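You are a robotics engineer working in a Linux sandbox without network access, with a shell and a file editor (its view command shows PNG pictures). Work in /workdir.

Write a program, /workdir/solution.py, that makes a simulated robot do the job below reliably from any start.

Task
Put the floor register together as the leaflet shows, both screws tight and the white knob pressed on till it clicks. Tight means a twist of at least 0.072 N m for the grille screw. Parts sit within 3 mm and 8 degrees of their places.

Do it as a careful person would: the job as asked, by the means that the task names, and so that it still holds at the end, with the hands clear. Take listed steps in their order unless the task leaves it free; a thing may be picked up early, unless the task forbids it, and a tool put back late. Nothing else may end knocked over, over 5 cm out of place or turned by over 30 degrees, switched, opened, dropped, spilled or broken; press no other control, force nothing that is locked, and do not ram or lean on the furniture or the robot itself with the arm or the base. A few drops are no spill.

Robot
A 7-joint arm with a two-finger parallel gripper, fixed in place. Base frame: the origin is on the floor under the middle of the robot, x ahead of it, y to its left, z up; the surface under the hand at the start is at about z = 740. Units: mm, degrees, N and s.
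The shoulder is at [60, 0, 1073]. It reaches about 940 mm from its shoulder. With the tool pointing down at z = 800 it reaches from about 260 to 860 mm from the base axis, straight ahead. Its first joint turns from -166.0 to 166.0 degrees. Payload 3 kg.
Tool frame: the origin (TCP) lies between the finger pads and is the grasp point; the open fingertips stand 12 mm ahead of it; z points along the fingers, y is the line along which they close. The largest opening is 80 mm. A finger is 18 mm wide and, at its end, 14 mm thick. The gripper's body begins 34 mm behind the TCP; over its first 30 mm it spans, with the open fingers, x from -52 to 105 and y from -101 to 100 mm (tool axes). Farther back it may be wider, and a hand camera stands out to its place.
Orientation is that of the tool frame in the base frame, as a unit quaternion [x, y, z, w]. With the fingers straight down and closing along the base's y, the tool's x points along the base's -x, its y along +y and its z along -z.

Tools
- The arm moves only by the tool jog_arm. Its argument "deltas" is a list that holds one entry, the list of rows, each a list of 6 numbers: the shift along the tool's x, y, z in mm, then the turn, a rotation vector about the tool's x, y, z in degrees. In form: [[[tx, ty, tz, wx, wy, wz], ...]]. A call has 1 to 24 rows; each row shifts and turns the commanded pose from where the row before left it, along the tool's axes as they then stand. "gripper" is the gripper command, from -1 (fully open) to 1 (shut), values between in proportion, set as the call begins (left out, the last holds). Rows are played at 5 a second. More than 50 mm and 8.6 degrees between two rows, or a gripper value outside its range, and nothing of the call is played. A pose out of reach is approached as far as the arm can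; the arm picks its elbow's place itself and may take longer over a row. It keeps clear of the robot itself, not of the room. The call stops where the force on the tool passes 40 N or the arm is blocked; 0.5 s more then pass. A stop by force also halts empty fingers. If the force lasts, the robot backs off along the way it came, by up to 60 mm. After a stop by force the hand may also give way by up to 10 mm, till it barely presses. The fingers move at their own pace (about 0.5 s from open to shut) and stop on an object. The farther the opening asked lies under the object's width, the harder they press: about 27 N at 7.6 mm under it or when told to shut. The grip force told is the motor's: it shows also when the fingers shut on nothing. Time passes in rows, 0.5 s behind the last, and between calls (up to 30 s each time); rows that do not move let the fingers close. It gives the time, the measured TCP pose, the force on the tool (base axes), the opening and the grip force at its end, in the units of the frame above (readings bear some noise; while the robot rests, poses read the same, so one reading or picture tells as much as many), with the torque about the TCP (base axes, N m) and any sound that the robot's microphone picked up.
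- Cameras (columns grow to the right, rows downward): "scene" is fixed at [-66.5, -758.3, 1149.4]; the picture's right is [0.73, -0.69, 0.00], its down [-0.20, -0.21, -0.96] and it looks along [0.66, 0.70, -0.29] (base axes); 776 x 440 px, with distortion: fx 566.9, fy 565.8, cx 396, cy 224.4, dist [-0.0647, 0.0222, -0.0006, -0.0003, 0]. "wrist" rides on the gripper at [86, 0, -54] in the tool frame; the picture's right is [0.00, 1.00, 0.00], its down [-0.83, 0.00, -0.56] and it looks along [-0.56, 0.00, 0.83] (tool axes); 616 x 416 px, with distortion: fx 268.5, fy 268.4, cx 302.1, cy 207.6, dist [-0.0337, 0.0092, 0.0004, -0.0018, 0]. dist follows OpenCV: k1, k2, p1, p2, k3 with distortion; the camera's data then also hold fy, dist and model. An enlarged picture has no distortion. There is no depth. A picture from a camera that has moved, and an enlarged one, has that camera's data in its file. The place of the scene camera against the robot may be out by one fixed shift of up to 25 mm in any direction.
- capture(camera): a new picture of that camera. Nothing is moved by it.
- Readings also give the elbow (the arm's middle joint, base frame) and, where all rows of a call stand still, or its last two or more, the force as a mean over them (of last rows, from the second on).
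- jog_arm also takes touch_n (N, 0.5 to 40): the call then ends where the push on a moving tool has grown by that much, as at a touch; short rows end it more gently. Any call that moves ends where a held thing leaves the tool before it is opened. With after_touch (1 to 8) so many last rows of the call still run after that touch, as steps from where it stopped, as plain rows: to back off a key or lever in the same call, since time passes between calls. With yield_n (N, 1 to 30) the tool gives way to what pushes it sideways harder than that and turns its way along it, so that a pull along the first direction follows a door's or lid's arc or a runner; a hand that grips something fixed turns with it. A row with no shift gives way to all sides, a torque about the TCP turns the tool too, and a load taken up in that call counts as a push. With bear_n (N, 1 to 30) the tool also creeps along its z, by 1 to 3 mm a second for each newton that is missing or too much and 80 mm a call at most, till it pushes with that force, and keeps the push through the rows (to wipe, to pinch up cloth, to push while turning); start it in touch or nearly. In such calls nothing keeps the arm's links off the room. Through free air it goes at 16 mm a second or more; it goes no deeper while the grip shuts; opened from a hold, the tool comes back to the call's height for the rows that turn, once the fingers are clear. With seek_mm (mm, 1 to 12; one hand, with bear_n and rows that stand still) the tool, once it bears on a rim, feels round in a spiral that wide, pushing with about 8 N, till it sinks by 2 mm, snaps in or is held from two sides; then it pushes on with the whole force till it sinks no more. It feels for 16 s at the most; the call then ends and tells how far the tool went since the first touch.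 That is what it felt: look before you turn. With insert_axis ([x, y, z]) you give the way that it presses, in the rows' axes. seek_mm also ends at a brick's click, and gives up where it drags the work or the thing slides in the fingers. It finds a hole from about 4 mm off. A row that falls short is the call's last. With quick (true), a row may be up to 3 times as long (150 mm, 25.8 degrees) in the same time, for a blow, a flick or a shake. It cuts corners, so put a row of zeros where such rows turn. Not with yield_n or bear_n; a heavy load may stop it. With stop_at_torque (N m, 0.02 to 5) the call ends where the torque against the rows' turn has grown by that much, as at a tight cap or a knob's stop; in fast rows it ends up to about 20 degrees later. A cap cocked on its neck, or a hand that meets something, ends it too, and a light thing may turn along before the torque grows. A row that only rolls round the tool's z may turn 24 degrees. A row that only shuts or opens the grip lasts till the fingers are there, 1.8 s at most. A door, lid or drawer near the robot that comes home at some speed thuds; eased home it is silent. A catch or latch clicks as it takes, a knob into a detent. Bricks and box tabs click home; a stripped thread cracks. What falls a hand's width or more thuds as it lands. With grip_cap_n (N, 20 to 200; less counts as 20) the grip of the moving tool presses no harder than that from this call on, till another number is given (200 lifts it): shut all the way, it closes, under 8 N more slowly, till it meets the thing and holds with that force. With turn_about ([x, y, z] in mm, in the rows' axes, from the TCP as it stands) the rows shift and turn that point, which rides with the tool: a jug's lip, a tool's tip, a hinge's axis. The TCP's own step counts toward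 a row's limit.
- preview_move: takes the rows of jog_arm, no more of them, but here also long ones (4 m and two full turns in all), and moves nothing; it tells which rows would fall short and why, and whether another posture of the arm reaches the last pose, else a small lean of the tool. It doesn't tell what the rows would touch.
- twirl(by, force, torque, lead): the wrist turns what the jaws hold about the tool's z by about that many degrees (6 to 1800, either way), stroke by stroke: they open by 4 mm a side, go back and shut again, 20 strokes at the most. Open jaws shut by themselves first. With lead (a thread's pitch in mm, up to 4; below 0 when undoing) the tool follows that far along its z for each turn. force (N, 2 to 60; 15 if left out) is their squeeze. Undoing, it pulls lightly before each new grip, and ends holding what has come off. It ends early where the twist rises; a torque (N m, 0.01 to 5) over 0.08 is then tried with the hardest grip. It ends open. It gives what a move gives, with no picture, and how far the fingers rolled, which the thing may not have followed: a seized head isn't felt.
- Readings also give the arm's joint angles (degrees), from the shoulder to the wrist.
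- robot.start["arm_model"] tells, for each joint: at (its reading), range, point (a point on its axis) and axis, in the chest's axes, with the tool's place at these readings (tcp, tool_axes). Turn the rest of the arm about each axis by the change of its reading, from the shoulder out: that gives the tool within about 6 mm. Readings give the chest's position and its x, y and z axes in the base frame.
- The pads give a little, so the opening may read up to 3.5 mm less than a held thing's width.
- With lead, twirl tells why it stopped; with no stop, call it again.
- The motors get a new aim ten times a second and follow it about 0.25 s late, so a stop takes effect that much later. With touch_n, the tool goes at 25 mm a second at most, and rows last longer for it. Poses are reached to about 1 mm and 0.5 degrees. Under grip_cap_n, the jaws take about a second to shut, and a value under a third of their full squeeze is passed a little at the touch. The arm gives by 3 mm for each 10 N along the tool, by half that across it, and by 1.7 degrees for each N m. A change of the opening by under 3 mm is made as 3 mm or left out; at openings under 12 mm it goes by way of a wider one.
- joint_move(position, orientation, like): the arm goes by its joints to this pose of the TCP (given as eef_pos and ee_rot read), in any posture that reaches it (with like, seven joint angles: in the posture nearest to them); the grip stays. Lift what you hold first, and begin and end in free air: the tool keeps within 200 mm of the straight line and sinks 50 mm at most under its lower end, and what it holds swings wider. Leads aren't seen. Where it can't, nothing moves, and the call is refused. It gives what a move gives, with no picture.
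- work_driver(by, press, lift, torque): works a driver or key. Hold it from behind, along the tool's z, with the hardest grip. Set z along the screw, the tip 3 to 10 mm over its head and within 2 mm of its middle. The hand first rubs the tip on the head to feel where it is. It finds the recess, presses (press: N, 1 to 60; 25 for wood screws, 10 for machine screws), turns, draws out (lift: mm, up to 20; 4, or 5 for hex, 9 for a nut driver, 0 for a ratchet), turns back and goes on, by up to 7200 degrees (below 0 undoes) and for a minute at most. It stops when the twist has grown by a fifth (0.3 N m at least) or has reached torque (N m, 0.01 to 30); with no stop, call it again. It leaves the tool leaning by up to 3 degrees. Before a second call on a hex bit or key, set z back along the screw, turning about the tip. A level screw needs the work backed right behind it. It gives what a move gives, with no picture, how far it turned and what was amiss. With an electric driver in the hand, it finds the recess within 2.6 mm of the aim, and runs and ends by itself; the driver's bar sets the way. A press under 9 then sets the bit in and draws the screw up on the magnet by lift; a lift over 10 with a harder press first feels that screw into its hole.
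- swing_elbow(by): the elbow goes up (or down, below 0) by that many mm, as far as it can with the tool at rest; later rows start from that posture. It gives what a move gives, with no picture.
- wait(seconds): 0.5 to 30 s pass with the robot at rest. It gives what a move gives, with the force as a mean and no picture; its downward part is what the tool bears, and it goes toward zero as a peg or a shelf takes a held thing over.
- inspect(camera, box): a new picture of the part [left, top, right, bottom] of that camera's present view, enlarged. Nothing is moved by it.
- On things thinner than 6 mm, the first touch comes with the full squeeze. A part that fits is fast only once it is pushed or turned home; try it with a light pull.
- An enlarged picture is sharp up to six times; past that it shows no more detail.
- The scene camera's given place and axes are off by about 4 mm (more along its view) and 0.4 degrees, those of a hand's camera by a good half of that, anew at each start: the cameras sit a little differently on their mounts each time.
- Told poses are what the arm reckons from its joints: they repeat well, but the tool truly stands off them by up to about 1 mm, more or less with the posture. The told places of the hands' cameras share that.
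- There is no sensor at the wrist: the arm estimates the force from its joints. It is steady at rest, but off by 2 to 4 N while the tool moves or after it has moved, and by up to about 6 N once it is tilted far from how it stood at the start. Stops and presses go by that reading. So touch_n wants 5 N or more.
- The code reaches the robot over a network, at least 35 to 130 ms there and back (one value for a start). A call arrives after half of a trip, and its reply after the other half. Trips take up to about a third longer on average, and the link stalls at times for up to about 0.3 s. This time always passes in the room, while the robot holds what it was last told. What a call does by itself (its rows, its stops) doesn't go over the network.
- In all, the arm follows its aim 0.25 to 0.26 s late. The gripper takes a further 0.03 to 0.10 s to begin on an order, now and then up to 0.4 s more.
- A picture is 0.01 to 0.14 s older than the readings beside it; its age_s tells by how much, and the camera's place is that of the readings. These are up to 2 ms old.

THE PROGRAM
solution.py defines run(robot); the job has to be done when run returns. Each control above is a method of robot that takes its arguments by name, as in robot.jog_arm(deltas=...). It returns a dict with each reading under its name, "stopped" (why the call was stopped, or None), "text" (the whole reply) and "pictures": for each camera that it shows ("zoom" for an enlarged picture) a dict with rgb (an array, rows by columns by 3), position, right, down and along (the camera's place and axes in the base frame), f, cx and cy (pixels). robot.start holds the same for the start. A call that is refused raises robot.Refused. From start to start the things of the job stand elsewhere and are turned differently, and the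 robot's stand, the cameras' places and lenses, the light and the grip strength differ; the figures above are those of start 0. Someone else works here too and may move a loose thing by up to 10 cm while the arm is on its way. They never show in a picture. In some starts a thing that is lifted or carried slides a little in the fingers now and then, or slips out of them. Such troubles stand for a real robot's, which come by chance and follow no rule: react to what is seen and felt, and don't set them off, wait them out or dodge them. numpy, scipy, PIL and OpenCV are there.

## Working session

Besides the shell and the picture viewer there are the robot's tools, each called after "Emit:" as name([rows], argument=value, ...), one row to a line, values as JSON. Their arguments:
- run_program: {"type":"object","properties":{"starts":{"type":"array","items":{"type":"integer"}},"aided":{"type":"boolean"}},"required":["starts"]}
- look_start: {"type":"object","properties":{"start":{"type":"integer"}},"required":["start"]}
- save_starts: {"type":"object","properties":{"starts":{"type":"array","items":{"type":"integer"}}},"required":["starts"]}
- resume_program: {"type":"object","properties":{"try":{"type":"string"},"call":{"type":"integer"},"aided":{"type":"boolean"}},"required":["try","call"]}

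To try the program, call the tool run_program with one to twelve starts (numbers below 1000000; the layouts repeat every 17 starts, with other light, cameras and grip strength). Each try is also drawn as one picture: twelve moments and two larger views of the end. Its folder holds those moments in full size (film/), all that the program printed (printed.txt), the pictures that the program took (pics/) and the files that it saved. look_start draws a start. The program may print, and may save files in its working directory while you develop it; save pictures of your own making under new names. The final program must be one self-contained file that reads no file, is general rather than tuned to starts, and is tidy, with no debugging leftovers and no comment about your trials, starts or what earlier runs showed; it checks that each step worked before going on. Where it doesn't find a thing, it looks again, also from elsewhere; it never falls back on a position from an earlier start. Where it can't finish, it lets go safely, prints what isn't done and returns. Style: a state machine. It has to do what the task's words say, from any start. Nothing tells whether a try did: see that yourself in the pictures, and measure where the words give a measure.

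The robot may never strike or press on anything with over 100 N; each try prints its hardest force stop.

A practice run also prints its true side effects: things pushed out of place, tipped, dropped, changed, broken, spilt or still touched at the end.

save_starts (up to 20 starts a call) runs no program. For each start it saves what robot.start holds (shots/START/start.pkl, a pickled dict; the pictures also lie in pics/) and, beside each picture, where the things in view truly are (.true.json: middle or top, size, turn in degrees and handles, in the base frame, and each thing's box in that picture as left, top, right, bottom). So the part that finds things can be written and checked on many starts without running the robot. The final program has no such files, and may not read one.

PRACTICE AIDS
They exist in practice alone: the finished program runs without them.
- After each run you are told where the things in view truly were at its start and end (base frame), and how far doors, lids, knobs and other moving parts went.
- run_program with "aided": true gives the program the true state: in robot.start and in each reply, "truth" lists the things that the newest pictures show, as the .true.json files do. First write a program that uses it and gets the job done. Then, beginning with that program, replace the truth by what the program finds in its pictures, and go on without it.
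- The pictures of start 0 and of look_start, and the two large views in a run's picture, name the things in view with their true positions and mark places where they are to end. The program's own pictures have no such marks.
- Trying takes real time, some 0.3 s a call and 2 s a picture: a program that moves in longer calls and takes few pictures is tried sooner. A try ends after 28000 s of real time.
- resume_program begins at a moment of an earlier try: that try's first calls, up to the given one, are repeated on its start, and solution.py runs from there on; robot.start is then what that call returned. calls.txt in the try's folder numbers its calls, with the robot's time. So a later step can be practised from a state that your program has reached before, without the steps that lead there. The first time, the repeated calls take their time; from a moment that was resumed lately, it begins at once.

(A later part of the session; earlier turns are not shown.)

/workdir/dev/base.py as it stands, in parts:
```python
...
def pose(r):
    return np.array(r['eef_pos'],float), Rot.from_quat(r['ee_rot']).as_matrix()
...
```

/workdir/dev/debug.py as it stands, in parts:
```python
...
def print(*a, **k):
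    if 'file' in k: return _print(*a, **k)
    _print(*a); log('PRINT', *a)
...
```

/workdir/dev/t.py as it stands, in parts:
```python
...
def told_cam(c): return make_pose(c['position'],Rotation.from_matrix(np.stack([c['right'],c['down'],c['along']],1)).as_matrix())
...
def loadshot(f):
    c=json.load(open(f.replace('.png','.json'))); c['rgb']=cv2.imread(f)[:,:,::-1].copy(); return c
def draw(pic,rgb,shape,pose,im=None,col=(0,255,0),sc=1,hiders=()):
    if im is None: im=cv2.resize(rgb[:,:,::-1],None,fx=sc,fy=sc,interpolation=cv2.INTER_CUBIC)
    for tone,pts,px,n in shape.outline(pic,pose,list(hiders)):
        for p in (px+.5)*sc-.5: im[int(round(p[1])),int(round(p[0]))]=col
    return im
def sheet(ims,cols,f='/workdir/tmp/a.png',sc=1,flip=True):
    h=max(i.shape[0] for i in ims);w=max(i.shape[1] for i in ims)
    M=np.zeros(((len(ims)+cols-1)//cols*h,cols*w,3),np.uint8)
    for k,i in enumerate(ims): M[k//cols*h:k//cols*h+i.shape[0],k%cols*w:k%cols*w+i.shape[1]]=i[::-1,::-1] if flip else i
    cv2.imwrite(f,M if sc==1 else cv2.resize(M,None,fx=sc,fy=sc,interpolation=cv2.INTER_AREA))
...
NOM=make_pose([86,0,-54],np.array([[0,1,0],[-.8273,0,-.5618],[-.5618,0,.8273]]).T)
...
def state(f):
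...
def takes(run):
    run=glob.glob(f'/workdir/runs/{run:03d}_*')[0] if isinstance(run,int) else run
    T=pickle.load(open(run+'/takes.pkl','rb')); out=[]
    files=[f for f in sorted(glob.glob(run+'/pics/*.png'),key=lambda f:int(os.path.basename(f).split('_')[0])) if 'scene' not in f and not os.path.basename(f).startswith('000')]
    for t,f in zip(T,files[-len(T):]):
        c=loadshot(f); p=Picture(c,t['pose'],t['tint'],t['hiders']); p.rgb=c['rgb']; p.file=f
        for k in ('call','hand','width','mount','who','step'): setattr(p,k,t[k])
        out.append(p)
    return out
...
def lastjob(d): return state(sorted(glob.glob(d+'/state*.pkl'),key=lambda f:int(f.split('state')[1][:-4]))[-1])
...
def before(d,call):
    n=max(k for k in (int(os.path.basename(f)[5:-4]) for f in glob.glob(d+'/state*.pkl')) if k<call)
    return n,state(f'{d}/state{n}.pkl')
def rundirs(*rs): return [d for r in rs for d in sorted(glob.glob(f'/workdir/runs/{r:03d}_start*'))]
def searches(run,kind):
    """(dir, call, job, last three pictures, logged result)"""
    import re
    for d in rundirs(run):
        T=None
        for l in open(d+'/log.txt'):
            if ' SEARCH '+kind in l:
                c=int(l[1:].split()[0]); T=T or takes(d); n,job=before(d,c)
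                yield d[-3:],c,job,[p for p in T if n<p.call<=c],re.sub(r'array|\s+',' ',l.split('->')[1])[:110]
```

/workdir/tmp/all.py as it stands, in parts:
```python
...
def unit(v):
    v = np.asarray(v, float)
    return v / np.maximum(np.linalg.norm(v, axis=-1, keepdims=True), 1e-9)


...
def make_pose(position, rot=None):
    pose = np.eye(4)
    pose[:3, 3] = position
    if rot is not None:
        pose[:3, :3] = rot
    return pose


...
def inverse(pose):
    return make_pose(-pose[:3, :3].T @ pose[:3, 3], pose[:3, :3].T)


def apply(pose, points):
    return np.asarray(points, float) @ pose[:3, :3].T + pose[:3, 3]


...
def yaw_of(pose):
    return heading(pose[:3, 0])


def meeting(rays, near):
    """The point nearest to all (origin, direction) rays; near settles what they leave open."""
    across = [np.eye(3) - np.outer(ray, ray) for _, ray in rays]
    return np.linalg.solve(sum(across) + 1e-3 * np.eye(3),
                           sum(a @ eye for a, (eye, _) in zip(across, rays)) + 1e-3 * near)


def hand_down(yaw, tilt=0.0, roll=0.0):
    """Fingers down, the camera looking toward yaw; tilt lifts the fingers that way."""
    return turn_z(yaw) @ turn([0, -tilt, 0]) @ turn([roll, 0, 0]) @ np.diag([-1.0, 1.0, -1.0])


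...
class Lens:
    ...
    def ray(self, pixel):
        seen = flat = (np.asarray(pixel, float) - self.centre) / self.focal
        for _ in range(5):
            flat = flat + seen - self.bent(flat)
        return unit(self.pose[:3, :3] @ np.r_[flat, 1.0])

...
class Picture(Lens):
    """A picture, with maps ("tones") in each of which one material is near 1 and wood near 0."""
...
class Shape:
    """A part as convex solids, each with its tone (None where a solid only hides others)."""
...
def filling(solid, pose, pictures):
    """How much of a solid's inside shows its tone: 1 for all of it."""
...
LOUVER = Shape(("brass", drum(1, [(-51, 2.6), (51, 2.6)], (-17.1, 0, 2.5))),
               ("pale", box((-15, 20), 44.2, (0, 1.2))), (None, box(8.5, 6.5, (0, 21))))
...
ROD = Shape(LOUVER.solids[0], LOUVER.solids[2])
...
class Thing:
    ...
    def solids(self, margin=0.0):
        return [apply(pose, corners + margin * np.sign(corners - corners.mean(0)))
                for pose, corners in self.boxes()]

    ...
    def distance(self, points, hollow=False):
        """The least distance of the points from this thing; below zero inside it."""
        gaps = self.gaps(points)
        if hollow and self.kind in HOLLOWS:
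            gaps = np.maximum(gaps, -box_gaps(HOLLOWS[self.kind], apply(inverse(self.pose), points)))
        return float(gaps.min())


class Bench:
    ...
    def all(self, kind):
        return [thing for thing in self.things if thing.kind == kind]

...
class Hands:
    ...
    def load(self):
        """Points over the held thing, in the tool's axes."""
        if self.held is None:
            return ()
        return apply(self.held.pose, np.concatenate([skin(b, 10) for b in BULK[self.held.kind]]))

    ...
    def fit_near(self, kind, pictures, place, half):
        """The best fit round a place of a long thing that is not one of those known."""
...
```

View /workdir/tmp/a.png

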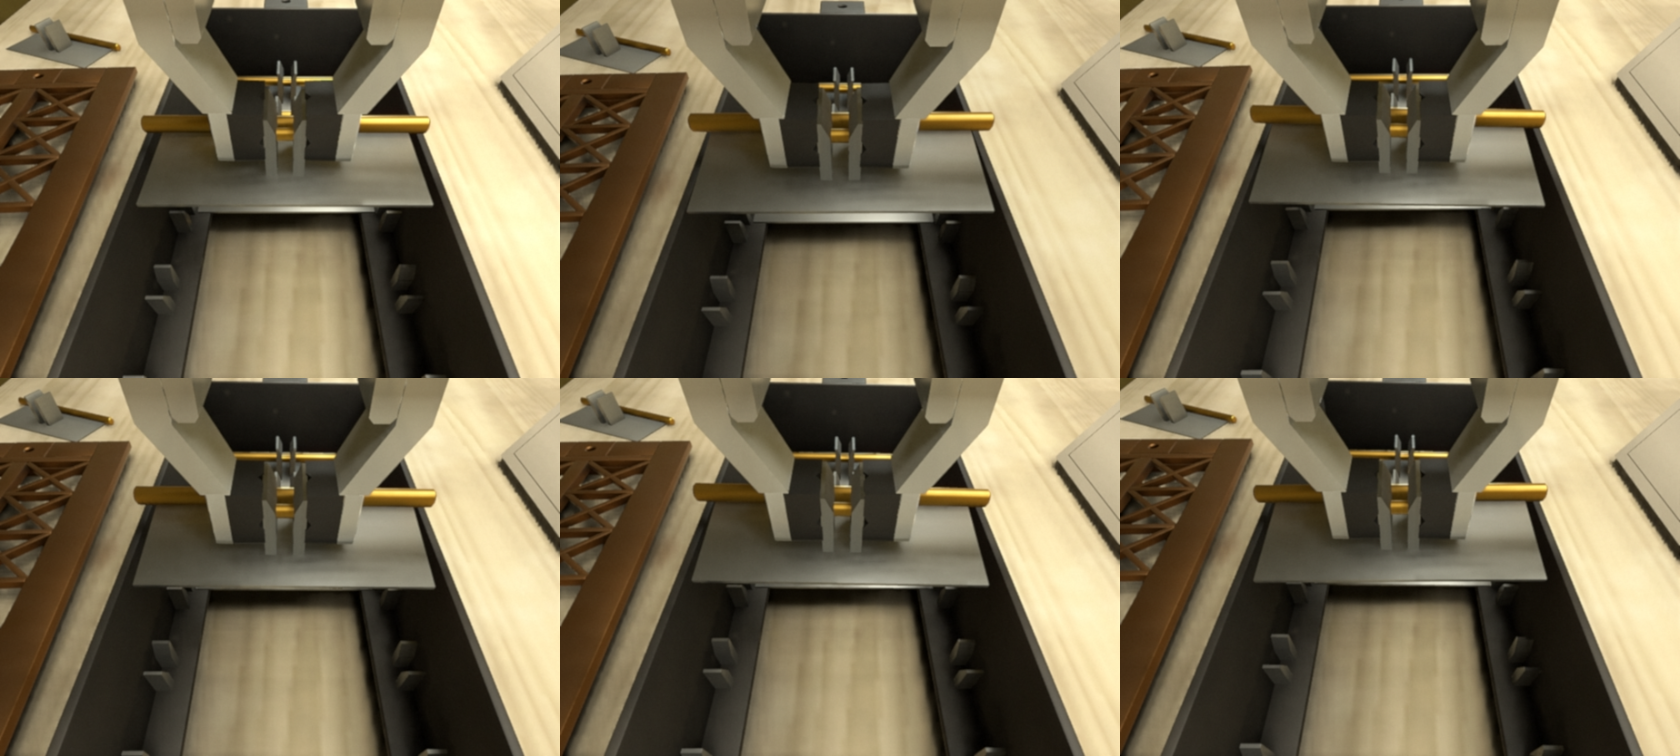

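Emit:
resume_program(try="068_start236", call=138, aided=true)

```text
start 236: the program ran to its end; ended at 221 s after 1 calls; force stops 0; side effects: fr louver3 is still touched; picture: runs/073_start236/film.png
truly, at the start (base frame, mm): louver middle [343.0, 277.0, 750.0], turned -112.0 degrees; louver middle [397.0, 375.0, 750.0], turned -73.0 degrees; louver middle [421.0, 493.0, 750.0], turned -73.0 degrees; louver middle [360.0, 566.0, 750.0], turned -87.0 degrees; louver middle [654.0, 243.0, 750.0], turned -19.0 degrees; louver middle [495.0, 291.0, 750.0], turned -92.0 degrees; louver middle [594.0, 405.0, 750.0], turned -17.0 degrees; tie bar middle [582.0, -346.0, 772.0], turned -90.0 degrees; floor grille middle [369.0, 45.0, 745.0], turned -87.0 degrees; grille screw middle [485.0, -373.0, 743.0], turned -105.0 degrees; grille screw middle [645.0, -88.0, 743.0], turned 174.0 degrees; slide knob middle [749.0, -312.0, 749.0], turned -167.0 degrees; screw block middle [490.0, -240.0, 749.0], turned -90.0 degrees; register frame middle [545.0, 50.0, 768.0], turned -90.0 degrees; cross screwdriver middle [337.0, -284.0, 755.0], turned -74.0 degrees; slotted block middle [582.0, -346.0, 749.0], turned -90.0 degrees
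truly, at the end (base frame, mm): louver middle [343.0, 277.0, 750.0], turned -112.0 degrees; louver middle [545.0, 92.0, 762.0], turned -90.0 degrees; louver middle [545.0, 134.0, 762.0], turned -90.0 degrees; louver middle [545.0, 50.0, 801.0], turned -90.0 degrees; louver middle [495.0, 291.0, 750.0], turned -92.0 degrees; louver middle [546.0, 176.0, 762.0], turned -90.0 degrees; tie bar middle [582.0, -346.0, 772.0], turned -90.0 degrees; floor grille middle [369.0, 45.0, 745.0], turned -87.0 degrees; grille screw middle [485.0, -373.0, 743.0], turned -105.0 degrees; grille screw middle [645.0, -88.0, 743.0], turned 174.0 degrees; slide knob middle [749.0, -312.0, 749.0], turned -167.0 degrees; register frame middle [545.0, 50.0, 768.0], turned -90.0 degrees; leaflet middle [809.0, 9.0, 873.0], turned -90.0 degrees; screw block middle [490.0, -240.0, 749.0], turned -90.0 degrees; cross screwdriver middle [337.0, -284.0, 755.0], turned -74.0 degrees; slotted block middle [582.0, -346.0, 749.0], turned -90.0 degrees
{'eef_pos': [544.5, 49.3, 806.6], 'ee_rot': [0.708, -0.706, -0.002, 0.0], 'ft_force': [0.0, 0.3, -1.6], 'grip_width': 11.6, 'stopped': "stopped in row 7: the force on the tool changed by as much as was asked; the commanded pose now lies on the row's line, as far along as the tool got"}
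[{'name': 'louver', 'centre': [545.0, 92.0, 762.0], 'size': [40.0, 102.0, 21.0], 'yaw': -90.0, 'tilt': 0, 'foot_top_z': [752.0, 773.0]}, {'name': 'louver', 'centre': [545.0, 134.0, 762.0], 'size': [40.0, 102.0, 21.0], 'yaw': -90.0, 'tilt': 0, 'foot_top_z': [752.0, 773.0]}, {'name': 'louver', 'centre': [545.0, 50.0, 801.0], 'size': [40.0, 102.0, 21.0], 'yaw': -90.0, 'tilt': 4, 'foot_top_z': [788.0, 813.0]}, {'name': 'louver', 'centre': [545.0, -75.0, 762.0], 'size': [40.0, 102.0, 21.0], 'yaw': -90.0, 'tilt': 0, 'foot_top_z': [752.0, 773.0]}, {'name': 'louver', 'centre': [546.0, 176.0, 762.0], 'size': [40.0, 102.0, 21.0], 'yaw': -90.0, 'tilt': 0, 'foot_top_z': [752.0, 773.0]}]
```

```bash
cd /workdir && cat > tmp/r236.py <<'E'
exec(open('/workdir/dev/t.py').read())
job=state('runs/070_start236/state22.pkl') if os.path.exists('runs/070_start236/state22.pkl') else lastjob('runs/070_start236')
S=(3,.5,3,2,0,.3)
ENDS=Shape(*ROD.solids,sharp=lambda p:np.abs(p[:,1])>44)
for shape in (ROD,ENDS):
  held=inverse(make_pose([0,0,18],hand_down(180)))
  for n in ['161','169','178','188','195','200']:
    c=loadshot(f'runs/068_start236/pics/{n}_zoom.png'); w=json.load(open(f'runs/068_start236/pics/{n}_zoom.json'))
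    cam=told_cam(c)
    # hand from told camera position needs the hand's rotation: take it from the chain of holds
    from scipy.optimize import least_squares
    rot0=hand_down(yaw_of(job.frame)+180) if n=='161' else hand[:3,:3]
    # the zoom camera has no roll about the optical axis against the mount's right axis
    full=job.camera.shot
    print(n,{k:c[k] for k in ('f','cx','cy')},cam[:3,3], (cam@inverse(NOM))[:3,3], (cam@inverse(NOM))[:3,2]*57.3,(cam@inverse(NOM))[:3,1]*57.3); hand=cam@inverse(NOM)
  break
E
python3 tmp/r236.py
```

```text
161 {'f': 344.5, 'cx': 298.0, 'cy': 140.8} [543.5 -34.3 873.7] [543.88  51.47 819.33] [ -0.09  -0.25 -57.3 ] [-57.3    0.31   0.08]
169 {'f': 359.8, 'cx': 303.3, 'cy': 128.8} [541.2 -36.7 876.5] [542.17  49.2  822.34] [  0.23  -0.11 -57.3 ] [-57.3    0.5   -0.23]
178 {'f': 346.9, 'cx': 304.8, 'cy': 139.0} [542.6 -36.8 873.1] [542.91  48.94 818.68] [ -0.29  -0.28 -57.3 ] [-57.3    0.4    0.29]
188 {'f': 354.8, 'cx': 297.9, 'cy': 132.6} [541.9 -38.4 873.7] [543.47  47.19 819.07] [  0.63  -0.43 -57.3 ] [-57.29   0.65  -0.63]
195 {'f': 349.1, 'cx': 300.6, 'cy': 137.2} [541.1 -37.8 872.7] [542.8   48.1  818.56] [  0.89  -0.11 -57.29] [-57.29   0.57  -0.89]
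200 {'f': 344.7, 'cx': 304.1, 'cy': 140.7} [541.  -37.1 872.1] [541.86  48.73 817.83] [  0.8   -0.18 -57.3 ] [-57.29   0.07  -0.8 ]
```

Emit:
resume_program(try="068_start236", call=184, aided=true)

```text
start 236: the program ran to its end; ended at 278 s after 1 calls; force stops 0; side effects: fr louver3 is still touched; picture: runs/074_start236/film.png
truly, at the start (base frame, mm): louver middle [343.0, 277.0, 750.0], turned -112.0 degrees; louver middle [397.0, 375.0, 750.0], turned -73.0 degrees; louver middle [421.0, 493.0, 750.0], turned -73.0 degrees; louver middle [360.0, 566.0, 750.0], turned -87.0 degrees; louver middle [654.0, 243.0, 750.0], turned -19.0 degrees; louver middle [495.0, 291.0, 750.0], turned -92.0 degrees; louver middle [594.0, 405.0, 750.0], turned -17.0 degrees; tie bar middle [582.0, -346.0, 772.0], turned -90.0 degrees; floor grille middle [369.0, 45.0, 745.0], turned -87.0 degrees; grille screw middle [485.0, -373.0, 743.0], turned -105.0 degrees; grille screw middle [645.0, -88.0, 743.0], turned 174.0 degrees; slide knob middle [749.0, -312.0, 749.0], turned -167.0 degrees; screw block middle [490.0, -240.0, 749.0], turned -90.0 degrees; register frame middle [545.0, 50.0, 768.0], turned -90.0 degrees; cross screwdriver middle [337.0, -284.0, 755.0], turned -74.0 degrees; slotted block middle [582.0, -346.0, 749.0], turned -90.0 degrees
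truly, at the end (base frame, mm): louver middle [343.0, 277.0, 750.0], turned -112.0 degrees; louver middle [545.0, 92.0, 762.0], turned -90.0 degrees; louver middle [545.0, 134.0, 762.0], turned -90.0 degrees; louver middle [545.0, 49.0, 764.0], turned -90.0 degrees; louver middle [495.0, 291.0, 750.0], turned -92.0 degrees; louver middle [546.0, 176.0, 762.0], turned -90.0 degrees; tie bar middle [582.0, -346.0, 772.0], turned -90.0 degrees; floor grille middle [369.0, 45.0, 745.0], turned -87.0 degrees; grille screw middle [485.0, -373.0, 743.0], turned -105.0 degrees; grille screw middle [645.0, -88.0, 743.0], turned 174.0 degrees; slide knob middle [749.0, -312.0, 749.0], turned -167.0 degrees; register frame middle [545.0, 50.0, 768.0], turned -90.0 degrees; leaflet middle [809.0, 9.0, 873.0], turned -90.0 degrees; screw block middle [490.0, -240.0, 749.0], turned -90.0 degrees; cross screwdriver middle [337.0, -284.0, 755.0], turned -74.0 degrees; slotted block middle [582.0, -346.0, 749.0], turned -90.0 degrees
{'eef_pos': [544.2, 48.3, 770.0], 'ee_rot': [-0.706, 0.708, -0.008, 0.004], 'ft_force': [-0.4, 2.3, -0.7], 'grip_width': 11.6, 'stopped': "stopped in row 6: the force on the tool changed by as much as was asked; the commanded pose now lies on the row's line, as far along as the tool got"}
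[{'name': 'louver', 'centre': [545.0, 92.0, 762.0], 'size': [40.0, 102.0, 21.0], 'yaw': -90.0, 'tilt': 0, 'foot_top_z': [752.0, 773.0]}, {'name': 'louver', 'centre': [545.0, 134.0, 762.0], 'size': [40.0, 102.0, 21.0], 'yaw': -90.0, 'tilt': 0, 'foot_top_z': [752.0, 773.0]}, {'name': 'louver', 'centre': [545.0, 49.0, 764.0], 'size': [40.0, 102.0, 21.0], 'yaw': -90.0, 'tilt': 5, 'foot_top_z': [752.0, 777.0]}, {'name': 'louver', 'centre': [546.0, 176.0, 762.0], 'size': [40.0, 102.0, 21.0], 'yaw': -90.0, 'tilt': 0, 'foot_top_z': [752.0, 773.0]}]
```

```bash
cd /workdir && cat > tmp/ph.py <<'E'
exec(open('/workdir/dev/t.py').read())
import re
def rodfill(pose,P): return [round(float(filling(LOUVER.solids[0],pose,[p])),2) for p in P]
for s,ns in ((236,('978','982','986')),(242,('854','858','862'))):
    d=f'runs/070_start{s}'; n,job=before(d,40); B=inverse(job.bench.pose)
    P=[]
    for k in ns:
        c=loadshot(f'runs/068_start{s}/pics/{k}_zoom.png'); cam=told_cam(c)
        P.append(Picture(c,cam,job.camera.tint))
    mid=meeting([(p.eye,p.ray(p.size/2)) for p in P],np.array([400,0,750.]))
    f=job.fit_near('louver',P,mid,111)
    print(s,round(f.score,2),f.pose is not None and (apply(B,f.pose[:3,3]),f.pose[:3,2],rodfill(f.pose,P),job.bench.all('grille')[0].distance(f.pose[None,:3,3])))
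out=[]
for r in range(50,68):
  for d in rundirs(r):
    if not os.path.exists(d+'/log.txt') or not os.path.exists(d+'/takes.pkl'): continue
    T=None
    for l in open(d+'/log.txt'):
        if ' SEARCH louver' in l and '-> None' not in l:
            c=int(l[1:].split()[0])
            try: T=T or takes(d); n,job=before(d,c)
            except Exception as e: continue
            P=[p for p in T if n<p.call<=c][-3:]
            v=[np.array(x.replace(',',' ').split(),float) for x in re.findall(r'array\(\[(.*?)\]\)',l.split('->')[1])[:3]]
            rot=np.stack([unit(v[1]),unit(np.cross(v[2],v[1])),unit(v[2])],1); pose=job.bench.pose@make_pose(v[0],rot)
            g=min([t.distance(pose[None,:3,3]) for t in job.bench.all('grille')]+[99])
            out.append((max(rodfill(pose,P)),d[5:],c,v[0].round(),v[2],rodfill(pose,P),round(g,1)))
out.sort(key=lambda o:o[0]); print(len(out))
for o in out[:8]: print(*o)
print('nearest grille',sorted(o[-1] for o in out)[:8])
E
python3 tmp/ph.py
```

```text
236 0.57 (array([ -63.9 , -242.87,   21.17]), array([-0.04,  1.  , -0.02]), [0.19, 0.22, 0.23], 10.166422615143688)
242 0.21 (array([ -36.87, -160.82,   15.15]), array([-0.23,  0.49,  0.84]), [0.21, 0.15, 0.21], 4.151047904374536)
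154
0.27 dir/runs/060_start211 234 [-184.   94.   10.] [ 0.08 -0.65  0.76] [0.27, 0.0, 0.19] 99
0.31 dir/runs/060_start211 293 [-184.   93.   11.] [ 0.08 -0.67  0.74] [0.12, 0.0, 0.31] 99
0.33 dir/runs/067_start226 341 [-50. -37.   6.] [-0.08  0.01  1.  ] [0.28, 0.33, 0.18] 82.9
0.58 dir/runs/060_start211 126 [-190.  132.    5.] [-0.01  0.09 -1.  ] [0.58, 0.38, 0.54] 99
0.58 dir/runs/060_start211 265 [-189.  131.    6.] [-0.01  0.11 -0.99] [0.58, 0.36, 0.53] 99
0.63 dir/runs/060_start211 325 [-275.   57.   -0.] [0.01 0.01 1.  ] [0.63, 0.51, 0.45] 99
0.63 dir/runs/060_start211 435 [-361.  149.    0.] [-0. -0.  1.] [0.63, 0.57, 0.49] 99
0.65 dir/runs/051_start180 175 [-90.   3.  14.] [0.2  0.11 0.97] [0.43, 0.65, 0.58] 81.6
nearest grille [-1.4, 0.0, 0.3, 1.0, 1.4, 7.7, 18.8, 27.3]
```

```bash
cd /workdir && cat > tmp/ph2.py <<'E'
exec(open('/workdir/dev/t.py').read())
import re
ims=[]
for d,cc in (('runs/060_start211',234),('runs/067_start226',341)):
    T=takes(d); n,job=before(d,cc); P=[p for p in T if n<p.call<=cc][-3:]
    l=[l for l in open(d+'/log.txt') if l.startswith(f'[{cc} ') and 'SEARCH' in l][0]
    v=[np.array(x.replace(',',' ').split(),float) for x in re.findall(r'array\(\[(.*?)\]\)',l.split('->')[1])[:3]]
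    pose=job.bench.pose@make_pose(v[0],np.stack([unit(v[1]),unit(np.cross(v[2],v[1])),unit(v[2])],1))
    ims+=[cv2.resize(draw(p,p.rgb,LOUVER,pose),(500,338)) for p in P]
sheet(ims,3)
E
python3 tmp/ph2.py
```

```text
(no output)
```

View /workdir/tmp/a.png

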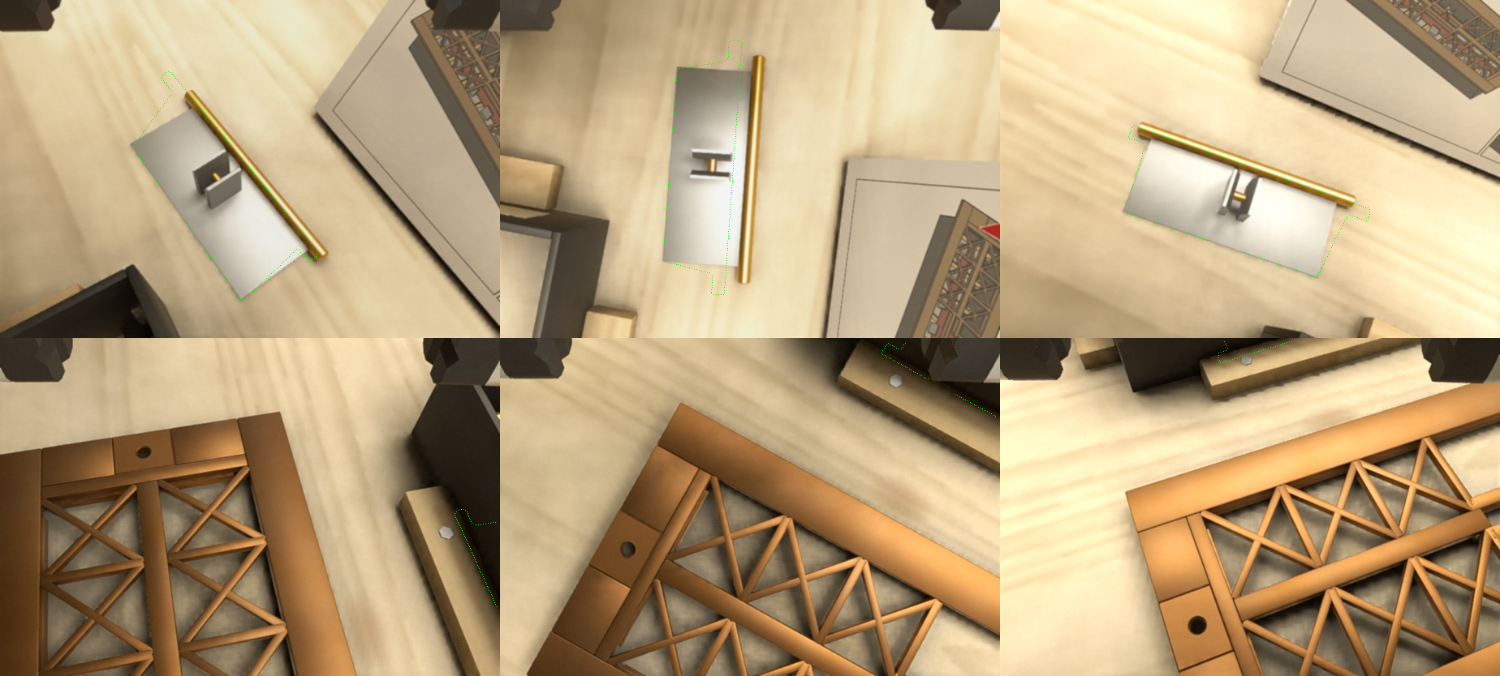

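```bash
cd /workdir && ls && wc -l dev/p*.py && cat dev/ed.py && cat dev/t.py && cat dev/build.py
```

```text
dev
dev_bak1
dev_bak10
dev_bak11
dev_bak2
dev_bak3
dev_bak4
dev_bak5
dev_bak6
dev_bak7
dev_bak8
dev_bak9
pics
runs
shots
solution.py
start0
tmp
   134 dev/p0_base.py
   382 dev/p1_vision.py
   120 dev/p2_parts.py
   311 dev/p3_arm.py
   757 dev/p4_job.py
   300 dev/p5_steps.py
   300 dev/p6_screws.py
   215 dev/p7_driver.py
   234 dev/p9_run.py
  2753 total
import glob
def rep(old,new,count=1):
    hits=[f for f in sorted(glob.glob('/workdir/dev/p[0-9]_*.py'))+['/workdir/dev/debug.py'] if old in open(f).read()]
    assert len(hits)==1,(len(hits),old[:80])
    s=open(hits[0]).read(); assert count==0 or s.count(old)==count,(s.count(old),old[:80])
    open(hits[0],'w').write(s.replace(old,new))
def between(start,end,new):
    hits=[f for f in sorted(glob.glob('/workdir/dev/p[0-9]_*.py')) if start in open(f).read()]
    assert len(hits)==1,(len(hits),start)
    s=open(hits[0]).read(); i=s.index(start); j=s.index(end,i+1) if end else len(s)
    open(hits[0],'w').write(s[:i]+new+s[j:])
"""offline harness"""
import pickle,glob,json,os,sys,time
import numpy as np
np.set_printoptions(precision=2,suppress=True,linewidth=170)
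open('/workdir/tmp/all.py','w').write(''.join(open(_f).read() for _f in sorted(glob.glob('/workdir/dev/p[0-9]_*.py')))); exec(compile(open('/workdir/tmp/all.py').read(),'/workdir/tmp/all.py','exec'))
def told_cam(c): return make_pose(c['position'],Rotation.from_matrix(np.stack([c['right'],c['down'],c['along']],1)).as_matrix())
def data(s):
    d=pickle.load(open(f'/workdir/runs/019_start{s}/data.pkl','rb'))
    for l in d['log']:
        l['shot']=dict(l['cam'],rgb=cv2.imdecode(l['jpg'],1)); l['hand']=make_pose(l['eef'],Rotation.from_quat(l['rot']).as_matrix())
    return d
def loadshot(f):
    c=json.load(open(f.replace('.png','.json'))); c['rgb']=cv2.imread(f)[:,:,::-1].copy(); return c
def draw(pic,rgb,shape,pose,im=None,col=(0,255,0),sc=1,hiders=()):
    if im is None: im=cv2.resize(rgb[:,:,::-1],None,fx=sc,fy=sc,interpolation=cv2.INTER_CUBIC)
    for tone,pts,px,n in shape.outline(pic,pose,list(hiders)):
        for p in (px+.5)*sc-.5: im[int(round(p[1])),int(round(p[0]))]=col
    return im
def sheet(ims,cols,f='/workdir/tmp/a.png',sc=1,flip=True):
    h=max(i.shape[0] for i in ims);w=max(i.shape[1] for i in ims)
    M=np.zeros(((len(ims)+cols-1)//cols*h,cols*w,3),np.uint8)
    for k,i in enumerate(ims): M[k//cols*h:k//cols*h+i.shape[0],k%cols*w:k%cols*w+i.shape[1]]=i[::-1,::-1] if flip else i
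    cv2.imwrite(f,M if sc==1 else cv2.resize(M,None,fx=sc,fy=sc,interpolation=cv2.INTER_AREA))
def fp(p): return np.r_[p[:3,3],yaw_of(p)]
def calibrate(shot,mount,width):
    tips=Shape(*[('dark',apply(inverse(mount),t)) for t in fingertips(width)],sharp=lambda p:(lambda q:(abs(q[:,1])<width/2+8)&(q[:,2]>-6))(apply(mount,p)))
    p=Picture(shot,np.eye(4)); f=fit_shape(tips,[p],np.eye(4),(3,3,4,0,0,.3),3,slack=.25)
    return mount@inverse(f.pose),f,p,tips
def prep(s):
    d=data(s); L=d['log']; M0=inverse(L[0]['hand'])@told_cam(L[0]['cam'])
    l=[l for l in L if l['tag']=='tile'][0]; M,f,_,_=calibrate(l['shot'],M0,l['width'])
    F=[t for t in d['truth'] if t['name']=='register frame'][0]; F0=flat_pose(*F['centre'][:2],F['yaw'])
    for l in L: l['pic']=Picture(l['shot'],l['hand']@M,hiders=[apply(l['hand'],c) for c in finger_solids(l['width'])])
    p=L[1]['pic']; g=apply(F0,np.stack(np.meshgrid(np.arange(-450,450,10.),np.arange(-250,100,10.),[0]),-1).reshape(-1,3)); px=p.project(g); px=px[p.shows(px)]
    tint=[float(np.median(sample(h,px))) for h in p.hues()]
    for l in L: l['pic'].tint=tint
    d['F']=F0; d['M']=M; d['tag']=lambda t:[l for l in L if l['tag']==t]; d['T']=lambda n:[t for t in d['truth'] if t['name']==n]
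    return d
NOM=make_pose([86,0,-54],np.array([[0,1,0],[-.8273,0,-.5618],[-.5618,0,.8273]]).T)
class Unkeep(pickle.Unpickler):
    def persistent_load(s, p): return vars(s).setdefault('things', {}).setdefault(p[0], Thing(p[1], np.array(p[2])))
def state(f):
    S=Unkeep(open(f,'rb')).load()
    if S['bench'] is None: return None
    job=Job.__new__(Job); vars(job).update(mishaps=[],fitted={},heads={},stray=None,chance=np.random.default_rng(0)); vars(job).update(S['st']); job.bench=Bench(S['bench'][0])
    if S.get('new'): job.bench.things=S['bench'][1]
    else:
        vars(job).pop('empty_slots',None); job.bench.things=[Thing(*t) for t in S['bench'][1]]; job.held=S['held'] and Thing(*S['held'])
    job.arm=Arm.__new__(Arm); job.arm.aim=job.arm.pose=S['aim']; job.arm.shoulder=S['shoulder']; job.arm.width=30; job.arm.caution=1.0
    job.camera=Camera.__new__(Camera); vars(job.camera).update(S['cam']); return job
def pic(job,f,w):
    c=loadshot(f); hand=told_cam(c)@inverse(NOM); return Picture(c,hand@job.camera.mount,job.camera.tint,[apply(hand,q) for q in finger_solids(w)])
def show(job): print([(t.kind,*apply(inverse(job.bench.pose),t.place)[:2].round().astype(int).tolist(),round(wrap(yaw_of(t.pose)-yaw_of(job.bench.pose)))) for t in job.bench.things[2:]])
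_fit=fit_shape
def verbose():
    global fit_shape
    def fit_shape(shape,pictures,guess,*a,**k):
        f=_fit(shape,pictures,guess,*a,**k); print('  fit',next((k for k,v in globals().items() if v is shape),'?'),offset(guess,f.pose),round(f.score,2),f.count,fp(f.pose)); return f
def takes(run):
    run=glob.glob(f'/workdir/runs/{run:03d}_*')[0] if isinstance(run,int) else run
    T=pickle.load(open(run+'/takes.pkl','rb')); out=[]
    files=[f for f in sorted(glob.glob(run+'/pics/*.png'),key=lambda f:int(os.path.basename(f).split('_')[0])) if 'scene' not in f and not os.path.basename(f).startswith('000')]
    for t,f in zip(T,files[-len(T):]):
        c=loadshot(f); p=Picture(c,t['pose'],t['tint'],t['hiders']); p.rgb=c['rgb']; p.file=f
        for k in ('call','hand','width','mount','who','step'): setattr(p,k,t[k])
        out.append(p)
    return out
def truth(start):
    seen={}
    for f in glob.glob(f'/workdir/shots/{start%17}/pics/*.true.json'):
        j=json.load(open(f)); j=j if isinstance(j,list) else j.get('things',j)
        for t in j: seen[(t['name'],tuple(np.round(t.get('centre',t.get('top')))))]=t
    return list(seen.values())
def tone_im(p,name): return np.dstack([np.clip(p.tone(name)*160+60,0,255).astype(np.uint8)]*3)
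def measure(make,x0,cases,spread=FLAT,reach=3,rounds=4,slack=.4,prior=2.0,hiders=()):
    """cases: (pictures, pose). Alternates pose fits and a joint linear step on the dimensions."""
    x=np.array(x0,float); poses=[c[1] for c in cases]; free=np.flatnonzero(spread); n=len(x)
    for r in range(rounds):
        shape=make(*x); H=np.eye(n)/prior**2; g=(np.array(x0)-x)/prior**2; scores=[]
        for i,(pics,_) in enumerate(cases):
            f=_fit(shape,pics,poses[i],spread,reach,hiders,slack); poses[i]=pose=f.pose; scores.append(round(f.score,2)); J=[];R=[];W=[]
            for p in pics:
                sc=p.pixels_per_mm(apply(pose,shape.middle)); placed=shape.placed(pose)
                idx=[k for k,(t,_) in enumerate(shape.solids) if t]
                for tone,pts,px,nm in shape.outline(p,pose,list(hiders)):
                    k=min(idx,key=lambda k:np.abs(depth_in(p.hull(placed[k])[0],p.flatten(apply(pose,pts)))).mean())
                    gaps,falls=find_edges(p.tone(tone),px,nm,max(2,1.5*sc),1.5); fl=p.flatten(apply(pose,pts)); d0=depth_in(p.hull(placed[k])[0],fl)
                    cols=[(depth_in(p.hull(make(*(x+.05*np.eye(n)[j])).placed(pose)[k])[0],fl)-d0)*p.focal[0]/.05/sc for j in range(n)]
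                    cols+=[((p.project(apply(nudged(pose,.01*np.eye(6)[j]),pts))-px)*nm).sum(1)*100/sc for j in free]
                    J.append(np.stack(cols,1)); R.append(gaps/sc); W.append(np.clip(falls/.3-.2,0,1)/(1+(gaps/sc/.8)**2)**2)
            J,R,W=map(np.concatenate,(J,R,W)); A=(J.T*W)@J; b=J.T@(W*R); D=np.linalg.inv(A[n:,n:]+np.diag(np.array(spread,float)[free]**-2))
            H+=A[:n,:n]-A[:n,n:]@D@A[n:,:n]; g+=b[:n]-A[:n,n:]@D@b[n:]
        x+=np.linalg.solve(H,g); print(r,x,scores)
    return x,poses
def collected():
    out=[]
    for d in sorted(glob.glob('/workdir/runs/04[23]_start*')):
        s=int(d.split('start')[1])
        if s==124: continue
        job=state(sorted(glob.glob(d+'/state*.pkl'),key=lambda f:int(f.split('state')[1][:-4]))[-1]) if len(glob.glob(d+'/state*.pkl'))>1 else None
        out.append((s,d))
    return out
def lastjob(d): return state(sorted(glob.glob(d+'/state*.pkl'),key=lambda f:int(f.split('state')[1][:-4]))[-1])
ALL={}
def things(s):
    if not ALL:
        for k in range(17): ALL[k]=truth(k)
        for f in glob.glob('/workdir/runs/04[23]_start*/truth.pkl'): ALL[int(f.split('start')[1].split('/')[0])%17]+=pickle.load(open(f,'rb'))
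        for k in range(17):
            try: ALL[k]+=pickle.load(open(f'/workdir/runs/019_start{k}/data.pkl','rb'))['truth']
            except Exception: pass
            u=[]
            for t in ALL[k]:
                if 'centre' in t and not any(v['name']==t['name'] and np.linalg.norm(np.subtract(v['centre'],t['centre']))<15 for v in u): u.append(t)
            ALL[k]=u
    return ALL[s%17]
def before(d,call):
    n=max(k for k in (int(os.path.basename(f)[5:-4]) for f in glob.glob(d+'/state*.pkl')) if k<call)
    return n,state(f'{d}/state{n}.pkl')
def rundirs(*rs): return [d for r in rs for d in sorted(glob.glob(f'/workdir/runs/{r:03d}_start*'))]
def searches(run,kind):
    """(dir, call, job, last three pictures, logged result)"""
    import re
    for d in rundirs(run):
        T=None
        for l in open(d+'/log.txt'):
            if ' SEARCH '+kind in l:
                c=int(l[1:].split()[0]); T=T or takes(d); n,job=before(d,c)
                yield d[-3:],c,job,[p for p in T if n<p.call<=c],re.sub(r'array|\s+',' ',l.split('->')[1])[:110]
"""build.py final | dev [statefile [experiment.py]]"""
import glob,sys,base64
src=''.join(open(f).read() for f in sorted(glob.glob('/workdir/dev/p[0-9]_*.py')))
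if sys.argv[1]=='dev':
    res=base64.b64encode(open(sys.argv[2],'rb').read()).decode() if len(sys.argv)>2 and sys.argv[2]!='-' else ''
    src+='\nSTEP_NAMES="find_frame look_round take_louver seat_louver check_louvers take_bar seat_bar check_bar clear_screws take_grille seat_grille check_grille take_screw insert_screw run_in_screw take_driver align_driver tighten_screw return_driver take_knob set_knob_on press_knob finish find_stray take_stray push_stray lay_stray clear_slot".split()\nRESUME=%r\nFRESH=dict(least_width=1.0,driver_home=None,loose_heads={},suspect=None,mishaps=[])\n'%res+open('/workdir/dev/debug.py').read()
    if len(sys.argv)>3: src+='\n'+open(sys.argv[3]).read()
open('/workdir/solution.py','w').write(src); compile(src,'s','exec'); print(len(src.split('\n')),'lines')
```

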